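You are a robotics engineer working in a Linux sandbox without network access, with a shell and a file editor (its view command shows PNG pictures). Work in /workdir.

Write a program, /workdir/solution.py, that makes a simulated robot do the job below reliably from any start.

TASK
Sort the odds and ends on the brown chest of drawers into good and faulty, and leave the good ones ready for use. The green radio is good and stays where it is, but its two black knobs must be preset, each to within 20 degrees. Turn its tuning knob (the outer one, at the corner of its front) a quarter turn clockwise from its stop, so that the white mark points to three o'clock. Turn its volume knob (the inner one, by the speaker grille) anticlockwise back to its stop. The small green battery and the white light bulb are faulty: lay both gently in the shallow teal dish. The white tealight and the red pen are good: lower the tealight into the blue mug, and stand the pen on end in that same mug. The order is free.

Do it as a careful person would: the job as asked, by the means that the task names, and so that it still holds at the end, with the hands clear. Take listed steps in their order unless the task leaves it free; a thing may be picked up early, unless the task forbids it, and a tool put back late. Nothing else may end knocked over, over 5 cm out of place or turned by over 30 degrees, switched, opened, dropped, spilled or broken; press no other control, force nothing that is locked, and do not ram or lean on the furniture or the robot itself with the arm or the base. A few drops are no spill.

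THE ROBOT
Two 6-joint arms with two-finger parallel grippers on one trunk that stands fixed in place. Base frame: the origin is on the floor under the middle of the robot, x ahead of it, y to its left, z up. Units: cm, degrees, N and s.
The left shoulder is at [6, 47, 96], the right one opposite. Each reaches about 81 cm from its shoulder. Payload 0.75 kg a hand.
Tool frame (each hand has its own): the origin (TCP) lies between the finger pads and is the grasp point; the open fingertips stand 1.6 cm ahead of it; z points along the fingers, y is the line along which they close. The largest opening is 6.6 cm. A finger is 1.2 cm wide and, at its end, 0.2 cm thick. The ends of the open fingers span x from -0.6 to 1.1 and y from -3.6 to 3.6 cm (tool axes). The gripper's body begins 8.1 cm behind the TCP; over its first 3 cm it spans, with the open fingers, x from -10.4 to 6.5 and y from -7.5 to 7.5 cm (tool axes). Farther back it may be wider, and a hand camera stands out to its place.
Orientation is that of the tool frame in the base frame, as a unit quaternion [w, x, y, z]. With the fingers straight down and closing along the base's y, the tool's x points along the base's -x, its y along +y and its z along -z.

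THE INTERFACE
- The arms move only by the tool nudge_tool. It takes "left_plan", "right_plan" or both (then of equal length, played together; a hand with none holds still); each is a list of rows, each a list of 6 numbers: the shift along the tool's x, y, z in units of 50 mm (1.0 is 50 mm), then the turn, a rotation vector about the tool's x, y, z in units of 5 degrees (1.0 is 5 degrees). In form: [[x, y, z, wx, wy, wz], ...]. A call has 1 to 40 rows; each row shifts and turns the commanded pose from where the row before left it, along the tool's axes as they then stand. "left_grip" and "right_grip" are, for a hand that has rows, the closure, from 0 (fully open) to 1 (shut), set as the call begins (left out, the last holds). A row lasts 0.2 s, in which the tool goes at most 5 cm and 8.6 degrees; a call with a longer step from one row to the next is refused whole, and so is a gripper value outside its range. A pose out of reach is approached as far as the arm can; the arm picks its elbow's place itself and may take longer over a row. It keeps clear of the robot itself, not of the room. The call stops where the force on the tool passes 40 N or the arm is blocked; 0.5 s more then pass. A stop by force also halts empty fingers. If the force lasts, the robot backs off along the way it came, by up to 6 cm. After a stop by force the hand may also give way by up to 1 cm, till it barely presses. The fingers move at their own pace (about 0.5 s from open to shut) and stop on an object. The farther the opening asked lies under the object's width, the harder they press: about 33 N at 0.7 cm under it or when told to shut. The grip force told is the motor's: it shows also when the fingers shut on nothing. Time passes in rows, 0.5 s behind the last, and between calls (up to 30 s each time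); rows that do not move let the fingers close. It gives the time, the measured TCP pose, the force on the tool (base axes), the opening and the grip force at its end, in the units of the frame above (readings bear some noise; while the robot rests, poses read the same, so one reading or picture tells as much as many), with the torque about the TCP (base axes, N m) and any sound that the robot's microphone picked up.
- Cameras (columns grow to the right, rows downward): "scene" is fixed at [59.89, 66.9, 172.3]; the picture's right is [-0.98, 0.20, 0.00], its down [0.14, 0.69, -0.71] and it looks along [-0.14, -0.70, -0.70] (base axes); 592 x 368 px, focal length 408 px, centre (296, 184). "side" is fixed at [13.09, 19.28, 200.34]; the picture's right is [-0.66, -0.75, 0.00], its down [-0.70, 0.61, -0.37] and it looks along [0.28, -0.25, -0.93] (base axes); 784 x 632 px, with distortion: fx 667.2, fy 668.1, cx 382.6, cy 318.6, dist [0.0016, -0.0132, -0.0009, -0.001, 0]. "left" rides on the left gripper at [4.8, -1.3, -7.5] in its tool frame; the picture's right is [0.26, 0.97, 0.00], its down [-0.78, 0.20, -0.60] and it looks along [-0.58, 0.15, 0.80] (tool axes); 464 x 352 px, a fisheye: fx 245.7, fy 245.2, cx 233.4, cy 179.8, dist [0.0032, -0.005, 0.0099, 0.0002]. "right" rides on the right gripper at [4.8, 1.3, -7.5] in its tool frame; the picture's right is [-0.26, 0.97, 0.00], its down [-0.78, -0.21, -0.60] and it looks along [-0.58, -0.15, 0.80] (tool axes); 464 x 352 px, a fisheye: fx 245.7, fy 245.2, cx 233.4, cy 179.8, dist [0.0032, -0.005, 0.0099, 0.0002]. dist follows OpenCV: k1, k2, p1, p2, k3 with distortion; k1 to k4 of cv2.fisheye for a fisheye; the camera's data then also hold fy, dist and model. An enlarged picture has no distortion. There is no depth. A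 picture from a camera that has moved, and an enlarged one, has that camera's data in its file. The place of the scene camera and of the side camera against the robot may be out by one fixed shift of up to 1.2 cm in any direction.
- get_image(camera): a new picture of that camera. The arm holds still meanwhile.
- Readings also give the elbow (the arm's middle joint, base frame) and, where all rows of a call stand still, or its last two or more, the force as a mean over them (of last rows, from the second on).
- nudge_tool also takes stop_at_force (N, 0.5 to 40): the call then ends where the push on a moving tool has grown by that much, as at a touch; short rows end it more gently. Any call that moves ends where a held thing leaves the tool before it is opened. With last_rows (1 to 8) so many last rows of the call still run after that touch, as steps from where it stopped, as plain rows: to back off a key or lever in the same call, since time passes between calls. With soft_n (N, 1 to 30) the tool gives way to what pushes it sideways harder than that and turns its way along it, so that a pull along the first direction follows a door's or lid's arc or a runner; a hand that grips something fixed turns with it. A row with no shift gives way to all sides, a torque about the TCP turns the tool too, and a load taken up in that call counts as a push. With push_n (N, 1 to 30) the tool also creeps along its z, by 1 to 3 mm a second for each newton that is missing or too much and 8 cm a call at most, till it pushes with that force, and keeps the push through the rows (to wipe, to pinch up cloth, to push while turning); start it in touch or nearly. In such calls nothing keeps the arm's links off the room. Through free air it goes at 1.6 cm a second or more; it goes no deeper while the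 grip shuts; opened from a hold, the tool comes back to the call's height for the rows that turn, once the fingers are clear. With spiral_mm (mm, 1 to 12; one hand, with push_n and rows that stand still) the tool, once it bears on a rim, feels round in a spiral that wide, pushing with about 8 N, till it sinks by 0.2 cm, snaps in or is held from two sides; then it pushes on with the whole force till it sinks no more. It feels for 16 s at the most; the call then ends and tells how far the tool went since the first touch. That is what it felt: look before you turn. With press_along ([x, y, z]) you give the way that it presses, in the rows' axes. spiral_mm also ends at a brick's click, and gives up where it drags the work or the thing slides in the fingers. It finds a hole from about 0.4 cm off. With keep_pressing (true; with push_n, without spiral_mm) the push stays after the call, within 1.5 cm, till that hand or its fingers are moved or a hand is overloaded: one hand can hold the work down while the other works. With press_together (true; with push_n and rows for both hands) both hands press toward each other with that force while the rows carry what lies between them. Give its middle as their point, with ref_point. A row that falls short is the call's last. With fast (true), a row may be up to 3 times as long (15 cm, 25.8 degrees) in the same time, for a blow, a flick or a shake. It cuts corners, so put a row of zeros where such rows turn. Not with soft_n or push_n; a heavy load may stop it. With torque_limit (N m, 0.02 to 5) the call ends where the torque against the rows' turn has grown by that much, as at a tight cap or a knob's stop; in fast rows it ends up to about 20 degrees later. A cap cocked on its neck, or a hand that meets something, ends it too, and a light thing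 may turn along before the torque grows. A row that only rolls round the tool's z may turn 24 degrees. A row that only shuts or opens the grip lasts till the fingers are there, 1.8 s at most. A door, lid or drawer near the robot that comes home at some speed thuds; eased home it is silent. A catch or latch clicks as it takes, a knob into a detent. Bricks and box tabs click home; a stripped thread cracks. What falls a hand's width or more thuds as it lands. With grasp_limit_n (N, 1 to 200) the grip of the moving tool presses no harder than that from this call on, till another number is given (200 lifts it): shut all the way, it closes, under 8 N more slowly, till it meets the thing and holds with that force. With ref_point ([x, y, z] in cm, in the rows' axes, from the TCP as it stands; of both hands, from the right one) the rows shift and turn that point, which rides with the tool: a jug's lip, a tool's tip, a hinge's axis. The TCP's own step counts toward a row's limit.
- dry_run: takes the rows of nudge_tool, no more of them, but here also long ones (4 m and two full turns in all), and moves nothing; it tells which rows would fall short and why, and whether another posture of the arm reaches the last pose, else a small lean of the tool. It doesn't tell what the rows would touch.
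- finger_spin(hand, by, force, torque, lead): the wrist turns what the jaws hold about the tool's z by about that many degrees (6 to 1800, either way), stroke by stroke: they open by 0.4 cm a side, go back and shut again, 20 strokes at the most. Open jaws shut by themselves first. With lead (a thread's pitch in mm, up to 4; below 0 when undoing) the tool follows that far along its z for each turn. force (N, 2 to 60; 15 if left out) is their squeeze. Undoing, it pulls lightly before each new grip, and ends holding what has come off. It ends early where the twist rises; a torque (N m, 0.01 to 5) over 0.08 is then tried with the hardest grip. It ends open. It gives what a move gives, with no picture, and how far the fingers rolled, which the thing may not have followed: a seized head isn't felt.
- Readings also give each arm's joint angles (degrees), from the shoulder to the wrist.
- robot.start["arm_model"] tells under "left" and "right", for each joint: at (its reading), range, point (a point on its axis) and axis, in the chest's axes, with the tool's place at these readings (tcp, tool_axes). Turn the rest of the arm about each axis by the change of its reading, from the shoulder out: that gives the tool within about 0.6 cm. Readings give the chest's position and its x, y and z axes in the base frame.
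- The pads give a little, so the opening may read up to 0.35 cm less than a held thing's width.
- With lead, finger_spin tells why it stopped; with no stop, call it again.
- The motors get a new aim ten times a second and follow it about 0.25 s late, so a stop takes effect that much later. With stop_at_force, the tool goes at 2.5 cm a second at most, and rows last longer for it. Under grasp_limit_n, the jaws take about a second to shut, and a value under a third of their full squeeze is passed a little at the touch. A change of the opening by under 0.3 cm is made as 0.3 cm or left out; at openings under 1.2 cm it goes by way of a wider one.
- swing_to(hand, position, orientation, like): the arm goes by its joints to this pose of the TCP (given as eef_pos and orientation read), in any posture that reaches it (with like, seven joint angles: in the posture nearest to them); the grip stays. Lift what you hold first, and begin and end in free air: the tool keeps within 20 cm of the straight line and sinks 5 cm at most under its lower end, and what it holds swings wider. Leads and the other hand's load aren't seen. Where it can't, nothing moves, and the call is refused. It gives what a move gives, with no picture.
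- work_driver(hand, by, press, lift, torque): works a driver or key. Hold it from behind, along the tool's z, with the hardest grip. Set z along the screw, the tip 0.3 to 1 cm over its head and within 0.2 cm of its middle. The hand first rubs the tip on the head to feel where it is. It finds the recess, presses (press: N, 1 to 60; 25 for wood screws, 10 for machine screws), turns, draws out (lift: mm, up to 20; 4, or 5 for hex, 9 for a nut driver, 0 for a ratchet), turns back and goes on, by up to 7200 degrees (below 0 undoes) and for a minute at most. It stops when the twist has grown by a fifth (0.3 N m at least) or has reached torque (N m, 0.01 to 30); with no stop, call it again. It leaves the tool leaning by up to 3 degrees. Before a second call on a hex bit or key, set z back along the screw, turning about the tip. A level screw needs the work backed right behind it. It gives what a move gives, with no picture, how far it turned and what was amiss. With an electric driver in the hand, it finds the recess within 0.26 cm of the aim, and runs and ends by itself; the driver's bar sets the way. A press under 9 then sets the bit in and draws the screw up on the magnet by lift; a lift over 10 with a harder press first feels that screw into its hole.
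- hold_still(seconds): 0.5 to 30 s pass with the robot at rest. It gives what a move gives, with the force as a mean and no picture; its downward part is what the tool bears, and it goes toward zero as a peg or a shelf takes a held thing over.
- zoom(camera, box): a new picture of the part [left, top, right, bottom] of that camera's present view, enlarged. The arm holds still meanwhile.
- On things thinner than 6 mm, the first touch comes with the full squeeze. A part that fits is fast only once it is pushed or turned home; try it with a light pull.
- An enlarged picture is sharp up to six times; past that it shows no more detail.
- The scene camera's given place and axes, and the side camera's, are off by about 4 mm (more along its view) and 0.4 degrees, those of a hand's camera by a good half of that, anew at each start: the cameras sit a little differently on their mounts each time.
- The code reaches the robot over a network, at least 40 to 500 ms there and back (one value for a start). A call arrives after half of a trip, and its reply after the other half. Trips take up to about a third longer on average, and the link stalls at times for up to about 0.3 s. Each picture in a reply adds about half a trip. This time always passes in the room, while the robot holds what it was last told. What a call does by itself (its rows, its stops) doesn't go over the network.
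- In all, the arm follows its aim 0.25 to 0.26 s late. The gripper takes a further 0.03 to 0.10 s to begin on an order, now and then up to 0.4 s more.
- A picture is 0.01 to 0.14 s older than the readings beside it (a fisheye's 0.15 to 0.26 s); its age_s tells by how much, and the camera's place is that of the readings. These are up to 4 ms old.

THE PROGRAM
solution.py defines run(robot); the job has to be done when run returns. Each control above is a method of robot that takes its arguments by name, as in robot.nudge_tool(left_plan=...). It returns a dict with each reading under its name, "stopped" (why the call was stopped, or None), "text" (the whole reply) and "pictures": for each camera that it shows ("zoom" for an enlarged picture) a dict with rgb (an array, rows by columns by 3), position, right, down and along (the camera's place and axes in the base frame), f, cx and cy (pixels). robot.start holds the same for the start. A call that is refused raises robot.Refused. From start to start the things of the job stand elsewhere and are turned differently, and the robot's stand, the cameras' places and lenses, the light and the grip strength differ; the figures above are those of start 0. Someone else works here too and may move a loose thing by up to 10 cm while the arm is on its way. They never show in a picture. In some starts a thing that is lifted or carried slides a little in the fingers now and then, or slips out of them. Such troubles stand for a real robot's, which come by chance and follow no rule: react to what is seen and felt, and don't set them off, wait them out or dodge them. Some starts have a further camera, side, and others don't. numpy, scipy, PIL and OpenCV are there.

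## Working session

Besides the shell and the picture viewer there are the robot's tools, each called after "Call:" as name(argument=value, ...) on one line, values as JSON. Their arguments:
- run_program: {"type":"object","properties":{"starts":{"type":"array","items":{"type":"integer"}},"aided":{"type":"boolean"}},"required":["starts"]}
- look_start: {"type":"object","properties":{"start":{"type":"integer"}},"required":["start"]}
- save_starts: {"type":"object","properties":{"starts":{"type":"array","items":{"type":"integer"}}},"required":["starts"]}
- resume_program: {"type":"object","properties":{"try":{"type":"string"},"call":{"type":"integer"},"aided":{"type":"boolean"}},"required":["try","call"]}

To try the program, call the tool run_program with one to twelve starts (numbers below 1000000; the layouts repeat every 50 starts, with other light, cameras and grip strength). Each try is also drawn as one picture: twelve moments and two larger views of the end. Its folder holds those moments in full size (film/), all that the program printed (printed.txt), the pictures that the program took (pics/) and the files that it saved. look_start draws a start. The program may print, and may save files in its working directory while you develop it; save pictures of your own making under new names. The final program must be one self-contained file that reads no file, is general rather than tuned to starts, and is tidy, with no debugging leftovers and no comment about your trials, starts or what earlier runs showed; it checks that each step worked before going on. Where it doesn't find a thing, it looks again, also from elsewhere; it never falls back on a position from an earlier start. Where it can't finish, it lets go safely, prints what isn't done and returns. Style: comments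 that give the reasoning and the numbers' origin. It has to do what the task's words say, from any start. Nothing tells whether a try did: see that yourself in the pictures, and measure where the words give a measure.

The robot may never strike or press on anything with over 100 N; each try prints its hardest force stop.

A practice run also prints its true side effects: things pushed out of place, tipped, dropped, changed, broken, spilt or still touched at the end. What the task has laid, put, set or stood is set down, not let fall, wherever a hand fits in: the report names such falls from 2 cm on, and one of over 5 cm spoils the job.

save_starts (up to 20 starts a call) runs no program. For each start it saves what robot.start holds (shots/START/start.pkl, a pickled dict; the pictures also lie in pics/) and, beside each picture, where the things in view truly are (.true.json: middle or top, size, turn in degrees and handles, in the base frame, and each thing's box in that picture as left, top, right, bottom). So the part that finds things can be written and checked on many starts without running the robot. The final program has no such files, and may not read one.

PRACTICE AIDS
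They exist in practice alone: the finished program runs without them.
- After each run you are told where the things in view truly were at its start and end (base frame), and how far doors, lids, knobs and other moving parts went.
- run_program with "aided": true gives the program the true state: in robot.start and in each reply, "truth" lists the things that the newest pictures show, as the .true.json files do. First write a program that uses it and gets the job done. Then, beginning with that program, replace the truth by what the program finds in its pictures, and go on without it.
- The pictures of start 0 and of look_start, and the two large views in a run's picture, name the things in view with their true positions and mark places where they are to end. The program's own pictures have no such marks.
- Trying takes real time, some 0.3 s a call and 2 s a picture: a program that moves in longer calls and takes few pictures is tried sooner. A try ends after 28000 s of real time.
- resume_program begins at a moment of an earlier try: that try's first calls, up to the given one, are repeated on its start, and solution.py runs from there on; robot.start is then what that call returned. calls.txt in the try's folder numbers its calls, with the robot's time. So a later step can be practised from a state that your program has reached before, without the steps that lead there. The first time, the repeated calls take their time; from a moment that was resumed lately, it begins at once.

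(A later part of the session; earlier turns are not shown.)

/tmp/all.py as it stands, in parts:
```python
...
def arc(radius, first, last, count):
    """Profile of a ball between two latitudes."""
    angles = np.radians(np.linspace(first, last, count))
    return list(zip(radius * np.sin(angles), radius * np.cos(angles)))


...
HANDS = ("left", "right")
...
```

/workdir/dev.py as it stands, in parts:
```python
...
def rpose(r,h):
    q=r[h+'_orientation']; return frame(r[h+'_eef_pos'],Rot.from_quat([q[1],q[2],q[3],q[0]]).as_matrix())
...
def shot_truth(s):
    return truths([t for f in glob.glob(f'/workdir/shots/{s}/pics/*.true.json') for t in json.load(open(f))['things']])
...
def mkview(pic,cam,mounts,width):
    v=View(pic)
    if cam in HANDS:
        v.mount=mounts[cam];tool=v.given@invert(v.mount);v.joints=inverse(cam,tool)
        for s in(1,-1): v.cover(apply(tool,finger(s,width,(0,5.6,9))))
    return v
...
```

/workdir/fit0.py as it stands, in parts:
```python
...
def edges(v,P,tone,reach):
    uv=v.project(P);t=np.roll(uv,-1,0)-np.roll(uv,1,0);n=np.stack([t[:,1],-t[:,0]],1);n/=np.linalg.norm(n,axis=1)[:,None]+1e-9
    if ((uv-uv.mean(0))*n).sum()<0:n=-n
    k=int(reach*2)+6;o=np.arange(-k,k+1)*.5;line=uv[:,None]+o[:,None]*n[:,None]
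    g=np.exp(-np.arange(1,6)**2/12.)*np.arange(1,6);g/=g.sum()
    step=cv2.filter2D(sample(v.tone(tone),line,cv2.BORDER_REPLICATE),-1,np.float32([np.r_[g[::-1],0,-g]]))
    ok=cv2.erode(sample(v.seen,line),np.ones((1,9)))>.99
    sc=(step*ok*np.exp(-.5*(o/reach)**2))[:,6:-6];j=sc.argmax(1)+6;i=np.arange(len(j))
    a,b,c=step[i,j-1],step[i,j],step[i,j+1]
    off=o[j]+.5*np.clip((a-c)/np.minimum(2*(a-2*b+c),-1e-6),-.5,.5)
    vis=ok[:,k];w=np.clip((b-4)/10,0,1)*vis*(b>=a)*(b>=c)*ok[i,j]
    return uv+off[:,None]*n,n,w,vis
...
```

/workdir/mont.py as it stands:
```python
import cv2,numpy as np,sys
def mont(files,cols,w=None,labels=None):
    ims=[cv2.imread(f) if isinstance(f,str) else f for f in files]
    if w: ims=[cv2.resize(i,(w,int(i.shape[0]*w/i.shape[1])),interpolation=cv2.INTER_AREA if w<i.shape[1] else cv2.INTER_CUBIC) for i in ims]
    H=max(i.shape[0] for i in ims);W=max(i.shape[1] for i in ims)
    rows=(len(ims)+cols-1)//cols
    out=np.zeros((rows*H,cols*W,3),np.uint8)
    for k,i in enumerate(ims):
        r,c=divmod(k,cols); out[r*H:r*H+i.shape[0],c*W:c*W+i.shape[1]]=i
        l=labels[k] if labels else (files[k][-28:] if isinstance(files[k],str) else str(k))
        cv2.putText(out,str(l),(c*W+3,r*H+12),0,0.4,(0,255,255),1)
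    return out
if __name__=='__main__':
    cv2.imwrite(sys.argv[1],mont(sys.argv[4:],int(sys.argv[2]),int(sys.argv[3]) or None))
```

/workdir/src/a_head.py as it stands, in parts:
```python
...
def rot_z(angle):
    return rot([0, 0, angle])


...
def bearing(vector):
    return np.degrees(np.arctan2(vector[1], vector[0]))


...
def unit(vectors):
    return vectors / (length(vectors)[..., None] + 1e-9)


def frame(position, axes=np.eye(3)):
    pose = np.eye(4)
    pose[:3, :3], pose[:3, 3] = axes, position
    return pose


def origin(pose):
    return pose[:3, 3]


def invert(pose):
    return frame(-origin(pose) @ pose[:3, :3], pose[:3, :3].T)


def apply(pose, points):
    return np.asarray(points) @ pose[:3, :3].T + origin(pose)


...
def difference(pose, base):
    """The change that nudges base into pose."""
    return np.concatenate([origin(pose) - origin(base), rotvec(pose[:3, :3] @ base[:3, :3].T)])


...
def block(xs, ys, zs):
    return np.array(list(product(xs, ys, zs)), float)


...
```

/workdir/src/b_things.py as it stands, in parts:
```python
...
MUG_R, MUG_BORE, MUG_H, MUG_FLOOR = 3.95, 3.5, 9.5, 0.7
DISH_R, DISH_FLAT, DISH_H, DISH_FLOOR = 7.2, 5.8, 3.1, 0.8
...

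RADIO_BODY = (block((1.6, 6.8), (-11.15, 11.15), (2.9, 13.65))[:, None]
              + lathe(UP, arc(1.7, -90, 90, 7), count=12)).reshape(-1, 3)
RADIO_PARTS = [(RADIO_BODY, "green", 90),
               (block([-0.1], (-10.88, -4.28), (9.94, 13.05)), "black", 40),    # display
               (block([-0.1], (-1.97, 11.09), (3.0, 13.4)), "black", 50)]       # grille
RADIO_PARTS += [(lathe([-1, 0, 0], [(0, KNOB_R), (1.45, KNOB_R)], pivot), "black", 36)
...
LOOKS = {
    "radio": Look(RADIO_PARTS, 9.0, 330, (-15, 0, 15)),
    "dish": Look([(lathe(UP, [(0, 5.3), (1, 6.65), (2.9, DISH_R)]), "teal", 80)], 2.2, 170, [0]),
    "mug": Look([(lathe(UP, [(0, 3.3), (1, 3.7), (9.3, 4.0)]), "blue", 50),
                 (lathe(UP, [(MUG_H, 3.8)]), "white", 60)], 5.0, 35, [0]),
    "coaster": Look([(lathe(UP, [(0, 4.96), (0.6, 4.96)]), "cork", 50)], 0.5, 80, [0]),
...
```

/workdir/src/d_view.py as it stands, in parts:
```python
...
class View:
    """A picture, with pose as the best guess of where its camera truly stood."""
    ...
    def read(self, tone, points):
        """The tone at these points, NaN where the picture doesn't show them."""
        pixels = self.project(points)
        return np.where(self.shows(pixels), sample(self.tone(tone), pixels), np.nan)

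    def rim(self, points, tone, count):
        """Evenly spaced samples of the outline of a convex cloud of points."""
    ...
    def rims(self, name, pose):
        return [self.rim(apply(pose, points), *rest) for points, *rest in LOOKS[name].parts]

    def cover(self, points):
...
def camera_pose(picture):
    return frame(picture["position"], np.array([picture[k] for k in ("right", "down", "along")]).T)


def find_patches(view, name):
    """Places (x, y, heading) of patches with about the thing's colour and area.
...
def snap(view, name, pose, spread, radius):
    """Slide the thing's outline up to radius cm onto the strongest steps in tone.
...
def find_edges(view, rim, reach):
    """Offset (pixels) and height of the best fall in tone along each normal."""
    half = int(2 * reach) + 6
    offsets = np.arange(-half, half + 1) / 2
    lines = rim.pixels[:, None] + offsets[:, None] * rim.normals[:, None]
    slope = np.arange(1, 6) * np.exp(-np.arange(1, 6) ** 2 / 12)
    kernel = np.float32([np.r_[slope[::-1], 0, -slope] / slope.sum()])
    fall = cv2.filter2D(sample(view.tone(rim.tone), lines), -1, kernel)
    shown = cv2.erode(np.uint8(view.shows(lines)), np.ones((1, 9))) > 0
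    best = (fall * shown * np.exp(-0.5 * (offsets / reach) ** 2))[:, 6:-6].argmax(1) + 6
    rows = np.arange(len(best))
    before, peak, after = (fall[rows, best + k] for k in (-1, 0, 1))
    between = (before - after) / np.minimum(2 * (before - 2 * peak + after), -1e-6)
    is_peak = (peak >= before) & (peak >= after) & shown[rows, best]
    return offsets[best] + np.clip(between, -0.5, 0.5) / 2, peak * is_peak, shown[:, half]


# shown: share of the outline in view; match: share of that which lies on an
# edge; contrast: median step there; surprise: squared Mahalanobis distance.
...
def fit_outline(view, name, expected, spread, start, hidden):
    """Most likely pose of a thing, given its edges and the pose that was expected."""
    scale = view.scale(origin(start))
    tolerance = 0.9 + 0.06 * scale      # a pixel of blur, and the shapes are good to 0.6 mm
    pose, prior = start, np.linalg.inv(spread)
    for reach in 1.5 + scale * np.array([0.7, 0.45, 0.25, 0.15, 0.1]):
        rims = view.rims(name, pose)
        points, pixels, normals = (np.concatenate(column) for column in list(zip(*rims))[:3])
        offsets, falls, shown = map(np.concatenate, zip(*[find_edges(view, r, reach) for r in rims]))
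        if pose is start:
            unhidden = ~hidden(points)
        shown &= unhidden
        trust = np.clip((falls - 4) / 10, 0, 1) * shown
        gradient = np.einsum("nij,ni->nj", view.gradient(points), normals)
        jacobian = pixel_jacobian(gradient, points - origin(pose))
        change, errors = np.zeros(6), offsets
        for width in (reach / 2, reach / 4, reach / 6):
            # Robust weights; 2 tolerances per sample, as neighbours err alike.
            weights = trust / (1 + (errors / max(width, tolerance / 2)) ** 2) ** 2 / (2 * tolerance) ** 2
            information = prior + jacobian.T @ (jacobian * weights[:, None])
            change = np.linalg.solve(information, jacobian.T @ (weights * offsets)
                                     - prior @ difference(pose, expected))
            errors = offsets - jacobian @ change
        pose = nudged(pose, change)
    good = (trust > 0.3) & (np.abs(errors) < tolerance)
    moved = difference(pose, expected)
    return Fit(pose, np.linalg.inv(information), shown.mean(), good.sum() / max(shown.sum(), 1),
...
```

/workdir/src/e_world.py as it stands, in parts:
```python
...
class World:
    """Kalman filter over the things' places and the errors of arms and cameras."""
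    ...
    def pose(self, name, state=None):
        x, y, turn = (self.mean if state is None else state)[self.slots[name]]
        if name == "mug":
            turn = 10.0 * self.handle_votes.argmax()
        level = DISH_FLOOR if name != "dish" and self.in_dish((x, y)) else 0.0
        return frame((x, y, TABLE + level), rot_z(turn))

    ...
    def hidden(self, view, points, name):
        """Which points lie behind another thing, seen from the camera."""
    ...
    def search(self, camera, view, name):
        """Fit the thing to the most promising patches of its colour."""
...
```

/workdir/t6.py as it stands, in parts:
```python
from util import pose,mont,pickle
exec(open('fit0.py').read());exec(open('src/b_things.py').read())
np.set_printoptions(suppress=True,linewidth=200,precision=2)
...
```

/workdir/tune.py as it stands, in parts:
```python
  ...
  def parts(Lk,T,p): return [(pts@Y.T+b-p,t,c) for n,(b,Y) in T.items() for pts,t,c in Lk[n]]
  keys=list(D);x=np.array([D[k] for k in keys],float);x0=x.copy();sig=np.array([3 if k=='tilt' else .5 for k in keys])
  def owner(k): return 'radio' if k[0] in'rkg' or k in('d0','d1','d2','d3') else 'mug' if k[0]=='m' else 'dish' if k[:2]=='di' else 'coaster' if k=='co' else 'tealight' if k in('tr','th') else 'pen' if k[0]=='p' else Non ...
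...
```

View /workdir/v/a.png

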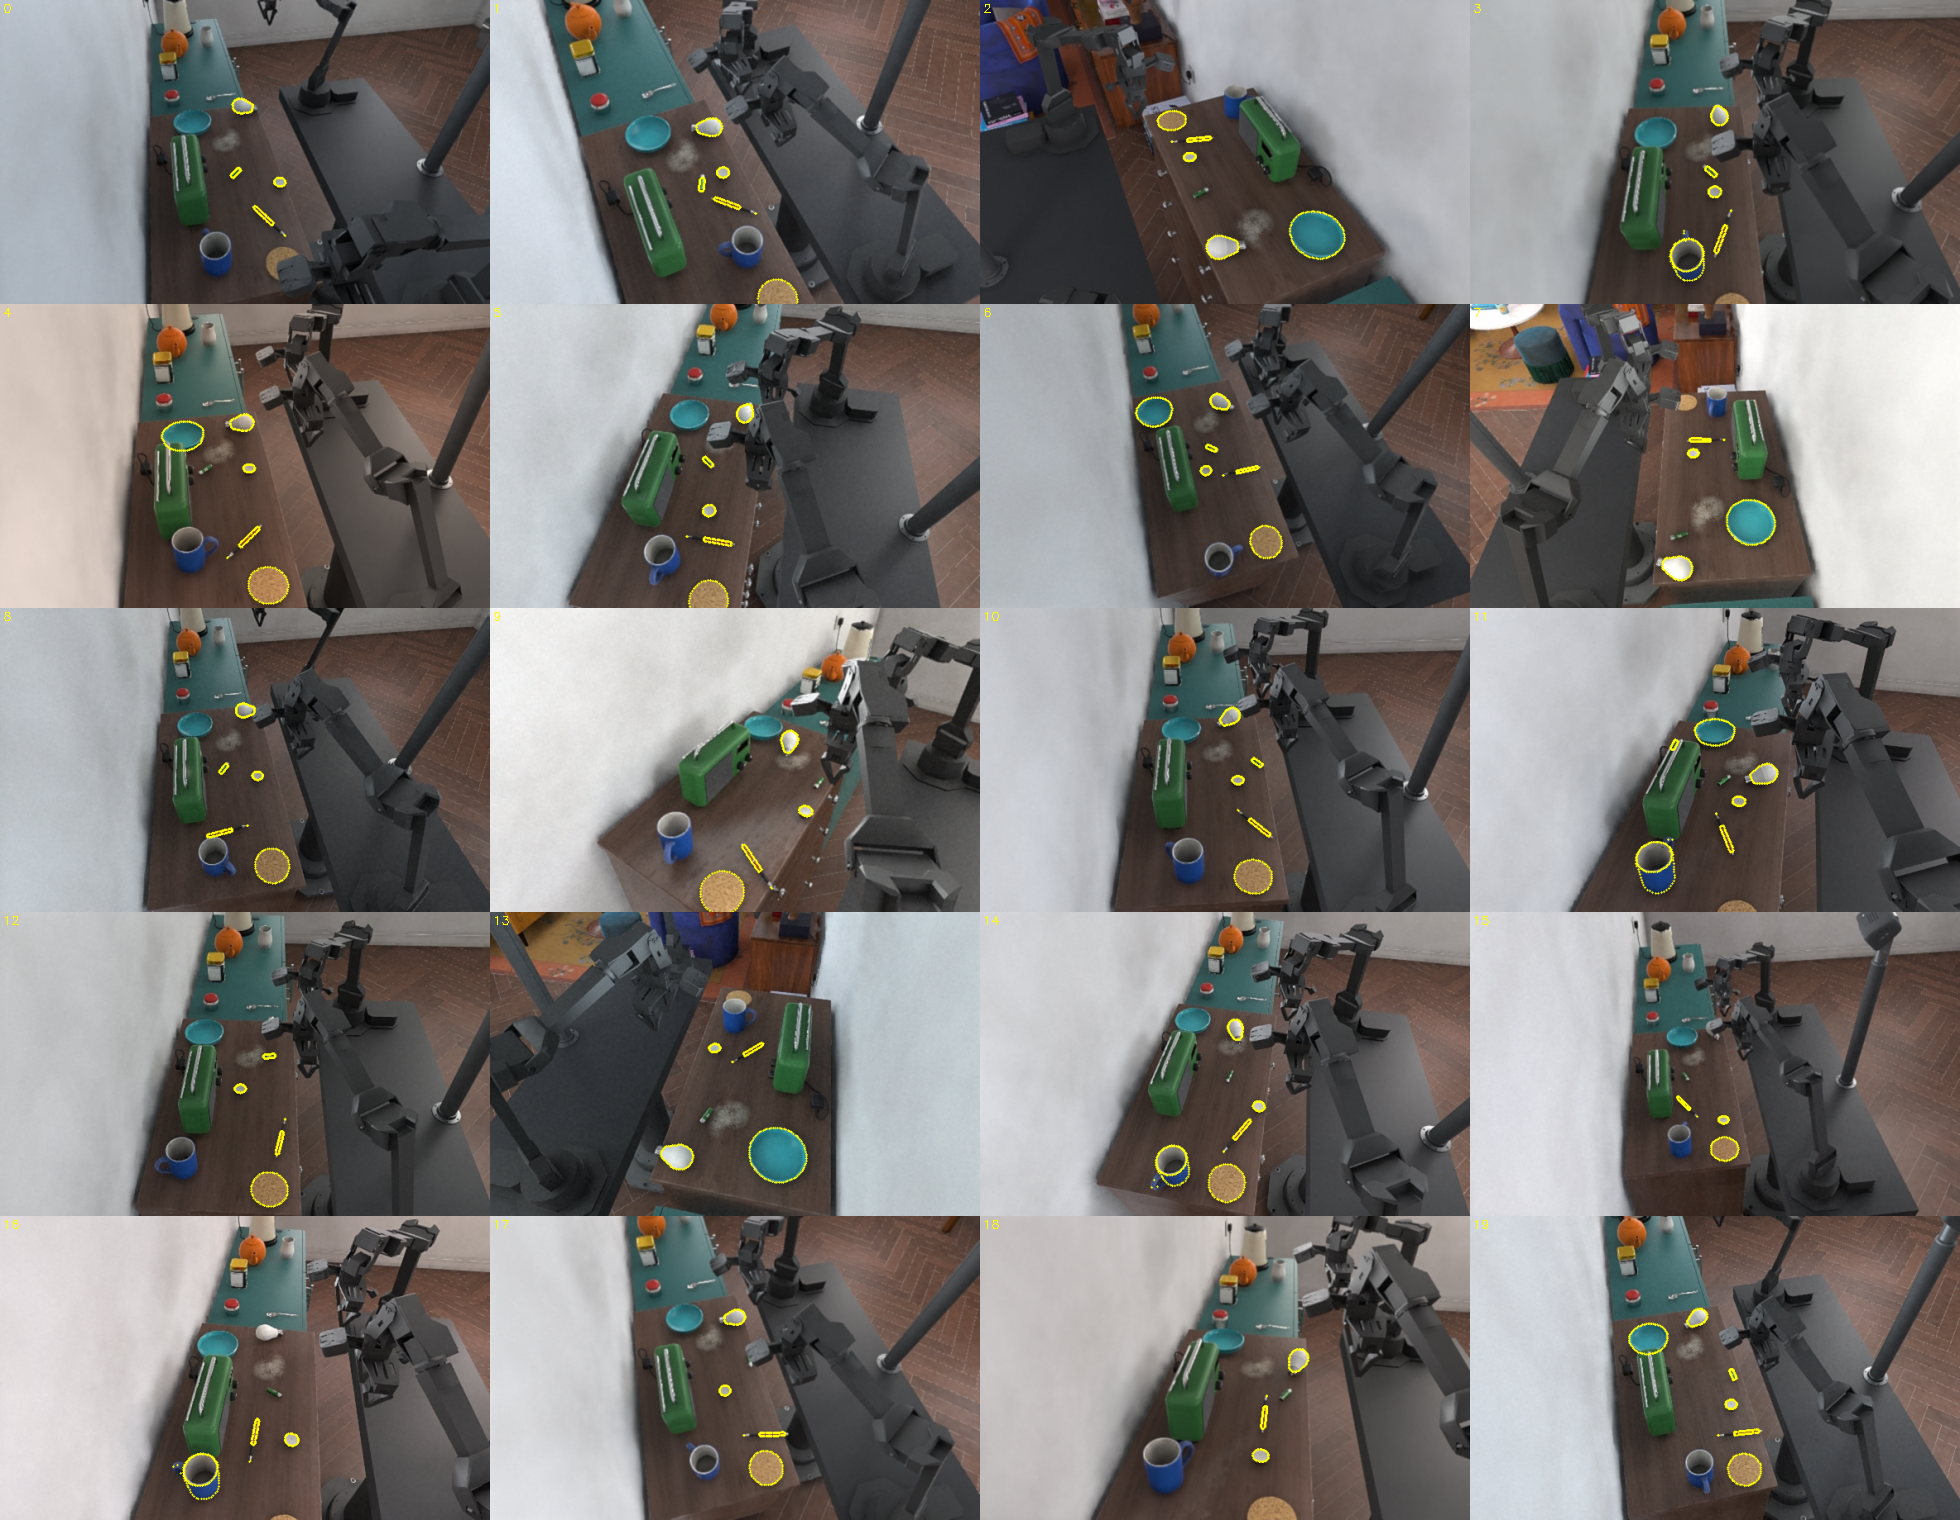

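```bash
cd /workdir && cat > tv2.py <<'EOF'
exec(open('dev.py').read())
name=sys.argv[2];cam=sys.argv[1]
for s in map(int,sys.argv[3:] or range(20)):
    st=pickle.load(open(f'shots/{s}/start.pkl','rb'));T=shot_truth(s);w=World()
    mounts={h:invert(rpose(st,h))@camera_pose(st['pictures'][h]) for h in HANDS}
    v=mkview(st['pictures'][cam],cam,mounts,6.6)
    print(s,T.get(name),np.round(find_patches(v,name)).tolist())
    for g,f in w.search(cam,v,name): print('     ',origin(f.pose),'%.0f shown %.2f match %.2f con %.0f sur %.1f'%(bearing(f.pose[:,0]),*f[2:]))
EOF
python3 tv2.py scene radio 0 1 2 3; python3 tv2.py scene mug 0 1 2 4 5;  python3 tv2.py scene dish 0 1 3 5
```

```text
0 [58.9 -3.   0. ] [[63.0, -3.0, 90.0], [62.0, -0.0, 84.0]]
      [58.58 -2.34 86.73] -0 shown 1.00 match 0.40 con 23 sur 0.3
      [59.07 -0.62 86.05] -9 shown 1.00 match 0.05 con 21 sur 0.1
      [60.17 -3.7  86.29] 15 shown 1.00 match 0.05 con 21 sur 0.4
1 [53.9 12.   0. ] [[58.0, 11.0, 89.0]]
      [53.91  9.37 86.09] -3 shown 1.00 match 0.13 con 28 sur 0.1
      [56.33 10.76 85.97] 16 shown 1.00 match 0.05 con 21 sur 0.1
      [60.17 10.92 86.05] -13 shown 1.00 match 0.09 con 21 sur 1.0
2 [58.9  7.   0. ] [[64.0, 6.0, 82.0], [63.0, 2.0, 85.0]]
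      [59.27  7.12 86.53] -1 shown 1.00 match 0.46 con 27 sur 0.1
      [59.6  6.4 86.3] 13 shown 1.00 match 0.05 con 27 sur 0.6
      [58.18  7.66 85.87] 12 shown 1.00 match 0.13 con 23 sur 0.3
3 [53.9  2.   0. ] [[57.0, 2.0, 91.0], [56.0, 4.0, 88.0]]
      [52.78  2.56 85.6 ] -1 shown 1.00 match 0.30 con 23 sur 0.2
      [53.04  2.49 85.54] -0 shown 1.00 match 0.34 con 23 sur 0.1
      [51.21 -0.25 86.06] 12 shown 1.00 match 0.11 con 19 sur 0.1
0 [ 58.7  22.1 -72. ] [[58.0, 25.0, -179.0], [60.0, -31.0, 164.0], [60.0, -34.0, 107.0]]
      [58.51 22.82 86.58] -2 shown 1.00 match 0.51 con 27 sur 0.3
      [ 65.21 -44.26  86.83] -0 shown 1.00 match 0.19 con 30 sur 4.0
      [ 63.4  -39.46  86.72] 0 shown 1.00 match 0.06 con 34 sur 2.7
1 [ 38.3  27.  -16. ] [[41.0, 28.0, 136.0], [40.0, 30.0, 155.0], [52.0, -20.0, 134.0], [51.0, -21.0, 95.0]]
      [38.78 27.34 86.41] -0 shown 1.00 match 0.48 con 29 sur 0.2
      [38.78 27.33 86.4 ] -0 shown 1.00 match 0.46 con 34 sur 0.2
      [ 53.45 -21.96  86.03] -0 shown 1.00 match 0.12 con 10 sur 0.2
2 [ 63.5  31.4 -37. ] [[62.0, 31.0, 67.0], [64.0, -47.0, 165.0], [42.0, 40.0, -179.0], [61.0, -27.0, 130.0]]
      [37.12 35.07 85.61] 0 shown 1.00 match 0.07 con 27 sur 1.4
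      [64.08 31.83 86.19] -0 shown 1.00 match 0.38 con 31 sur 0.2
      [ 61.49 -29.75  85.97] -1 shown 1.00 match 0.06 con 16 sur 0.3
4 [  59.85   21.03 -176.  ] [[59.0, 23.0, -162.0], [61.0, -24.0, 147.0], [57.0, 23.0, 72.0], [60.0, -27.0, 139.0], [66.0, -28.0, 75.0]]
      [59.56 20.94 86.37] -0 shown 1.00 match 0.46 con 28 sur 0.2
      [59.55 20.95 86.39] 0 shown 1.00 match 0.46 con 28 sur 0.2
      [ 56.94 -20.16  85.8 ] -0 shown 1.00 match 0.16 con 19 sur 0.9
5 [49.7 23.  88. ] [[49.0, 25.0, 54.0], [58.0, -27.0, 140.0], [47.0, 24.0, 65.0], [38.0, -61.0, 168.0], [37.0, -50.0, -173.0], [57.0, -28.0, 127.0]]
      [49.83 22.78 86.27] 1 shown 1.00 match 0.39 con 33 sur 0.3
      [49.79 22.85 86.48] 2 shown 1.00 match 0.48 con 34 sur 0.3
      [ 37.9  -44.78  85.78] 0 shown 1.00 match 0.10 con 18 sur 0.8
0 [ 59.8 -36.8   0. ] [[60.0, -38.0, 93.0]]
      [ 59.57 -36.97  85.95] -0 shown 1.00 match 0.59 con 20 sur 0.0
1 [ 50.7 -22.4   0. ] [[51.0, -24.0, 101.0], [52.0, -22.0, 138.0], [58.0, 8.0, 88.0]]
      [ 50.66 -23.03  86.19] 0 shown 1.00 match 0.59 con 25 sur 0.1
      [ 50.68 -22.95  86.29] 0 shown 1.00 match 0.64 con 26 sur 0.0
      [60.46  8.45 85.98] -0 shown 1.00 match 0.07 con 14 sur 0.2
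3 [ 59.1 -26.4   0. ] [[58.0, -26.0, 147.0], [58.0, -13.0, 89.0], [48.0, -51.0, 121.0]]
      [ 57.75 -25.39  85.86] -1 shown 1.00 match 0.62 con 27 sur 0.0
      [ 50.92 -46.    85.91] -0 shown 1.00 match 0.12 con 17 sur 0.9
      [ 57.99 -13.37  86.  ] 0 shown 1.00 match 0.01 con 8 sur 0.0
5 [ 56.7 -29.8   0. ] [[58.0, -31.0, 121.0], [62.0, -3.0, 91.0], [50.0, -50.0, 141.0], [53.0, -50.0, 165.0]]
      [ 57.56 -30.43  86.02] -0 shown 1.00 match 0.65 con 29 sur 0.0
      [ 53.27 -47.99  85.98] -0 shown 1.00 match 0.21 con 19 sur 0.1
      [ 53.25 -47.97  86.  ] 0 shown 1.00 match 0.21 con 19 sur 0.4
```

```bash
cd /workdir && python3 - <<'EOF'
s=open('src/d_view.py').read()
old=s[s.index("    best = (fall * shown * np.exp("):s.index("# shown: share of")]
new='''    peaks = fall * shown * (fall >= cv2.dilate(fall, np.ones((1, 3))))
    best = (peaks * np.exp(-0.5 * (offsets / reach) ** 2))[:, 6:-6].argmax(1) + 6
    rows = np.arange(len(best))
    before, peak, after = (fall[rows, best + k] for k in (-1, 0, 1))
    between = (before - after) / np.minimum(2 * (before - 2 * peak + after), -1e-6)
    return offsets[best] + np.clip(between, -0.5, 0.5) / 2, peaks[rows, best], shown[:, half]


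'''
s=s.replace(old,new);open('src/d_view.py','w').write(s)
s=open('fit0.py').read()
s=s.replace("sc=(step*ok*np.exp","sc=(step*ok*(step>=cv2.dilate(step,np.ones((1,3))))*np.exp");open('fit0.py','w').write(s)
s=open('tune.py').read()
s=s.replace("keys=list(D);","D.update({'rx0': -0.1, 'rx1': 8.49, 'ry0': -12.9, 'ry1': 12.81, 'rz0': 1.21, 'rz1': 15.37, 'rr': 1.71, 'kr': 1.28, 'kl': 1.44, 'd0': -10.88, 'd1': -4.28, 'd2': 9.94, 'd3': 13.05, 'g0': -1.97, 'g1': 11.09, 'g2': 3.0, 'g3': 13.39, 'm0': 3.34, 'm1': 3.75, 'm2': 3.63, 'm3': 4.0, 'mw': 3.8});keys=list(D);")
open('tune.py','w').write(s)
EOF
python3 tune.py | tail -2 & python3 tv2.py scene radio 0 1 2 3; python3 tv2.py scene mug 0 1 2 4 5;  python3 tv2.py scene dish 0 1 3 5; wait
```

```text
0 [58.9 -3.   0. ] [[63.0, -3.0, 90.0], [62.0, -0.0, 84.0]]
      [58.55 -2.16 86.92] -0 shown 1.00 match 0.60 con 23 sur 0.4
      [58.39 -2.7  85.97] -8 shown 1.00 match 0.12 con 17 sur 0.2
      [60.78 -3.49 86.23] 11 shown 1.00 match 0.15 con 23 sur 0.4
1 [53.9 12.   0. ] [[58.0, 11.0, 89.0]]
      [54.02 11.66 87.61] -1 shown 1.00 match 0.37 con 29 sur 0.7
      [56.47 10.83 85.99] 14 shown 1.00 match 0.20 con 21 sur 0.1
      [60.32 11.49 85.99] -14 shown 1.00 match 0.17 con 21 sur 1.0
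2 [58.9  7.   0. ] [[64.0, 6.0, 82.0], [63.0, 2.0, 85.0]]
      [59.05  6.87 86.86] -1 shown 1.00 match 0.64 con 27 sur 0.3
      [59.85  6.06 86.43] 14 shown 1.00 match 0.08 con 27 sur 0.6
      [58.75  7.66 85.8 ] 6 shown 1.00 match 0.33 con 24 sur 0.3
3 [53.9  2.   0. ] [[57.0, 2.0, 91.0], [56.0, 4.0, 88.0]]
      [52.95  2.45 85.38] -0 shown 1.00 match 0.48 con 23 sur 0.2
      [52.99  2.43 85.36] -0 shown 1.00 match 0.50 con 23 sur 0.2
      [51.25 -0.55 85.87] 12 shown 1.00 match 0.21 con 21 sur 0.2
0 [ 58.7  22.1 -72. ] [[58.0, 25.0, -179.0], [60.0, -31.0, 164.0], [60.0, -34.0, 107.0]]
      [58.51 22.95 86.85] 2 shown 1.00 match 0.60 con 27 sur 0.4
      [ 65.27 -44.43  86.8 ] -0 shown 1.00 match 0.25 con 30 sur 4.1
      [ 63.38 -39.62  86.74] 0 shown 1.00 match 0.12 con 28 sur 2.8
1 [ 38.3  27.  -16. ] [[41.0, 28.0, 136.0], [40.0, 30.0, 155.0], [52.0, -20.0, 134.0], [51.0, -21.0, 95.0]]
      [38.9  27.53 86.98] -0 shown 1.00 match 0.57 con 30 sur 0.3
      [38.92 27.55 87.05] -0 shown 1.00 match 0.57 con 30 sur 0.4
      [ 53.51 -22.    86.05] -0 shown 1.00 match 0.16 con 13 sur 0.2
2 [ 63.5  31.4 -37. ] [[62.0, 31.0, 67.0], [64.0, -47.0, 165.0], [42.0, 40.0, -179.0], [61.0, -27.0, 130.0]]
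      [37.1  34.32 85.5 ] 0 shown 1.00 match 0.28 con 44 sur 1.7
      [64.12 31.92 86.14] 0 shown 1.00 match 0.45 con 30 sur 0.2
      [ 61.17 -28.98  85.92] 1 shown 1.00 match 0.19 con 21 sur 0.2
4 [  59.85   21.03 -176.  ] [[59.0, 23.0, -162.0], [61.0, -24.0, 147.0], [57.0, 23.0, 72.0], [60.0, -27.0, 139.0], [66.0, -28.0, 75.0]]
      [59.53 21.03 86.55] -2 shown 1.00 match 0.57 con 28 sur 0.3
      [59.53 21.04 86.56] -2 shown 1.00 match 0.57 con 28 sur 0.2
      [ 56.93 -20.11  85.85] -1 shown 1.00 match 0.17 con 19 sur 0.9
5 [49.7 23.  88. ] [[49.0, 25.0, 54.0], [58.0, -27.0, 140.0], [47.0, 24.0, 65.0], [38.0, -61.0, 168.0], [37.0, -50.0, -173.0], [57.0, -28.0, 127.0]]
      [49.35 23.32 88.56] -2 shown 1.00 match 0.89 con 35 sur 2.0
      [49.35 23.32 88.55] -1 shown 1.00 match 0.89 con 35 sur 2.0
      [ 37.92 -44.76  85.73] 0 shown 1.00 match 0.17 con 18 sur 0.9
0 [ 59.8 -36.8   0. ] [[60.0, -38.0, 93.0]]
      [ 59.58 -37.34  85.7 ] -2 shown 1.00 match 0.82 con 21 sur 0.1
1 [ 50.7 -22.4   0. ] [[51.0, -24.0, 101.0], [52.0, -22.0, 138.0], [58.0, 8.0, 88.0]]
      [ 50.68 -23.04  86.21] 1 shown 1.00 match 1.00 con 26 sur 0.2
      [ 50.67 -23.09  86.16] 1 shown 1.00 match 0.99 con 26 sur 0.0
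      [60.72  3.71 86.12] 0 shown 1.00 match 0.06 con 11 sur 0.8
3 [ 59.1 -26.4   0. ] [[58.0, -26.0, 147.0], [58.0, -13.0, 89.0], [48.0, -51.0, 121.0]]
      [ 57.79 -25.53  85.73] -0 shown 1.00 match 0.80 con 25 sur 0.0
      [ 51.05 -45.91  85.93] 0 shown 1.00 match 0.21 con 17 sur 0.9
      [ 59.86 -18.29  86.24] 0 shown 1.00 match 0.03 con 16 sur 0.8
5 [ 56.7 -29.8   0. ] [[58.0, -31.0, 121.0], [62.0, -3.0, 91.0], [50.0, -50.0, 141.0], [53.0, -50.0, 165.0]]
      [ 57.72 -30.84  85.67] -2 shown 1.00 match 0.97 con 28 sur 0.1
      [ 53.27 -48.03  85.9 ] -0 shown 1.00 match 0.35 con 19 sur 0.1
      [ 53.25 -48.02  85.91] 0 shown 1.00 match 0.35 con 19 sur 0.4
{('radio', 0): 0.92, ('radio', 4): 0.9, ('pen', 0): 0.84, ('mug', 0): 0.66, ('mug', 1): 0.72, ('radio', 1): 0.83, ('radio', 2): 0.88, ('radio', 3): 0.98, ('dish', 0): 0.97, ('coaster', 0): 0.88, ('bulb', 0): 0.89, ('tealight', 0): 0.98}
{'rx0': -0.12, 'rx1': 8.48, 'ry0': -12.93, 'ry1': 12.83, 'rz0': 1.14, 'rz1': 15.37, 'rr': 1.82, 'kr': 1.28, 'kl': 1.46, 'd0': -10.88, 'd1': -4.27, 'd2': 9.93, 'd3': 13.04, 'g0': -1.98, 'g1': 11.11, 'g2': 2.94, 'g3': 13.7, 'm0': 3.51, 'm1': 3.74, 'm2': 3.31, 'm3': 4.08, 'mw': 3.86, 'mh': 9.53, 'di0': 5.04, 'di1': 6.61, 'di2': 7.23, 'co': 4.94, 'bc': 2.3, 'bn': -5.14, 'bnr': 1.51, 'bg': 2.91, 'bs': -1.15, 'bsr': 2.92, 'bt': 3.04, 'tilt': 13.17, 'tr': 1.88, 'th': 1.54, 'ba': 1.95, 'bar': 0.7, 'p0': -6.14, 'p1': 1.84, 'pr': 0.49, 'pz': 0.51}
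```

```bash
cd /workdir && python3 - <<'EOF'
s=open('src/b_things.py').read()
s=s.replace("[(0, 3.3), (1, 3.7), (9.3, 4.0)]","[(0, 3.45), (1, 3.72), (9.3, 4.05)]").replace("[(MUG_H, 3.8)]","[(MUG_H, 3.86)]").replace("(3.0, 13.4)","(2.95, 13.55)").replace("[(0, 5.3), (1, 6.65), (2.9, DISH_R)]","[(0, 5.2), (1, 6.6), (2.9, DISH_R)]")
s=s.replace("block((1.6, 6.8), (-11.15, 11.15), (2.9, 13.65))","block((1.7, 6.7), (-11.07, 11.07), (2.95, 13.57))").replace("arc(1.7,","arc(1.8,")
open('src/b_things.py','w').write(s)
s=open('src/d_view.py').read()
s=s.replace('''        return [self.rim(apply(pose, points), *rest) for points, *rest in LOOKS[name].parts]
''','''        parts = LOOKS[name].parts
        if name == "radio" and unit(origin(pose) - origin(self.pose)) @ pose[:3, 0] < 0.3:
            parts = parts[:1]       # its front is seen edge on
        return [self.rim(apply(pose, points), *rest) for points, *rest in parts]
''')
s=s.replace('''        if pose is start:
            unhidden = ~hidden(points)
''','''        if len(unhidden) != len(points):
            unhidden = ~hidden(points)
''').replace("pose, prior = start, np.linalg.inv(spread)","pose, prior, unhidden = start, np.linalg.inv(spread), []")
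s=s.replace("for width in (reach / 2, reach / 4, reach / 6):","for width in (reach, reach / 2, reach / 3):").replace("max(width, tolerance / 2)","max(width, tolerance)")
open('src/d_view.py','w').write(s)
EOF
cat > tv3.py <<'EOF'
exec(open('dev.py').read())
L=pickle.load(open('runs/002_start0/log.pkl','rb'));L3=pickle.load(open('runs/003_start0/log.pkl','rb'))
Z=lambda i:L[i][3]['pictures']['zoom']
ims=[]
def go(pic,n,p,yaw):
    v=View(pic);pose=frame(p,rot_z(yaw));S=np.diag(np.square([2,2,2,1,1,5.]))
    f=fit_outline(v,n,pose,S,snap(v,n,pose,S,4)[1],lambda p:np.zeros(len(p),bool));print(n,difference(f.pose,pose),f[2:])
    im=np.uint8(cv2.merge(v.channels[::-1]));P=np.concatenate([r.pixels for r in v.rims(n,f.pose)])
    lo=np.maximum(P.min(0)-15,0).astype(int);hi=(P.max(0)+15).astype(int);im=im[lo[1]:hi[1],lo[0]:hi[0]];k=480/max(im.shape);im=cv2.resize(im,None,fx=k,fy=k,interpolation=cv2.INTER_CUBIC)
    for u in P:cv2.circle(im,tuple(np.int32((u-lo+.5)*k)),1,(0,255,255),-1)
    ims.append(im)
go(L3[-1][3]['pictures']['zoom'],'mug',[58,22.8,86],0)
go(Z(9),'mug',[58.7,22.1,86],0)
go(Z(16),'radio',[58.9,-3,86],0)
go(Z(26),'radio',[58.9,-3,86],0)
for s,c,n in((2,'scene','mug'),(4,'scene','mug'),(1,'side','mug'),(3,'side','radio')):
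    st=pickle.load(open(f'shots/{s}/start.pkl','rb'));T=shot_truth(s);go(st['pictures'][c],n,[*T[n][:2],86],0)
cv2.imwrite('v/a.png',mont(ims,4))
EOF
python3 tv3.py
```

```text
mug [-1.22 -0.44  0.13  0.14  1.45 -0.05] (np.float64(1.0), np.float64(0.9), np.float32(38.55622), np.float64(2.544270116765149))
mug [-0.76 -0.45 -0.59 -0.41  0.33 -0.02] (np.float64(1.0), np.float64(0.4909090909090909), np.float32(45.93923), np.float64(0.5617585551842466))
radio [-0.18  0.54  0.49 -0.24  0.01 -0.09] (np.float64(1.0), np.float64(0.9888888888888889), np.float32(34.492374), np.float64(0.19904239650317052))
radio [ 0.38  0.36  0.21  0.61 -0.74 -1.01] (np.float64(0.623015873015873), np.float64(0.8598726114649682), np.float32(36.96389), np.float64(1.0317535004068237))
mug [0.53 0.21 0.47 0.14 0.02 0.02] (np.float64(1.0), np.float64(0.45454545454545453), np.float32(30.256008), np.float64(0.15634651533093083))
mug [-0.37  0.64  1.85 -0.54  0.01  0.02] (np.float64(1.0), np.float64(0.8363636363636363), np.float32(30.832176), np.float64(1.2795445782101242))
mug [ 0.83  0.16  1.86 -0.11 -0.04 -0.05] (np.float64(1.0), np.float64(0.9454545454545454), np.float32(46.134727), np.float64(1.0524982299092995))
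radio [-0.27  0.62  0.38 -0.13 -0.18 -0.28] (np.float64(1.0), np.float64(0.7777777777777778), np.float32(22.969322), np.float64(0.20463396262096575))
```

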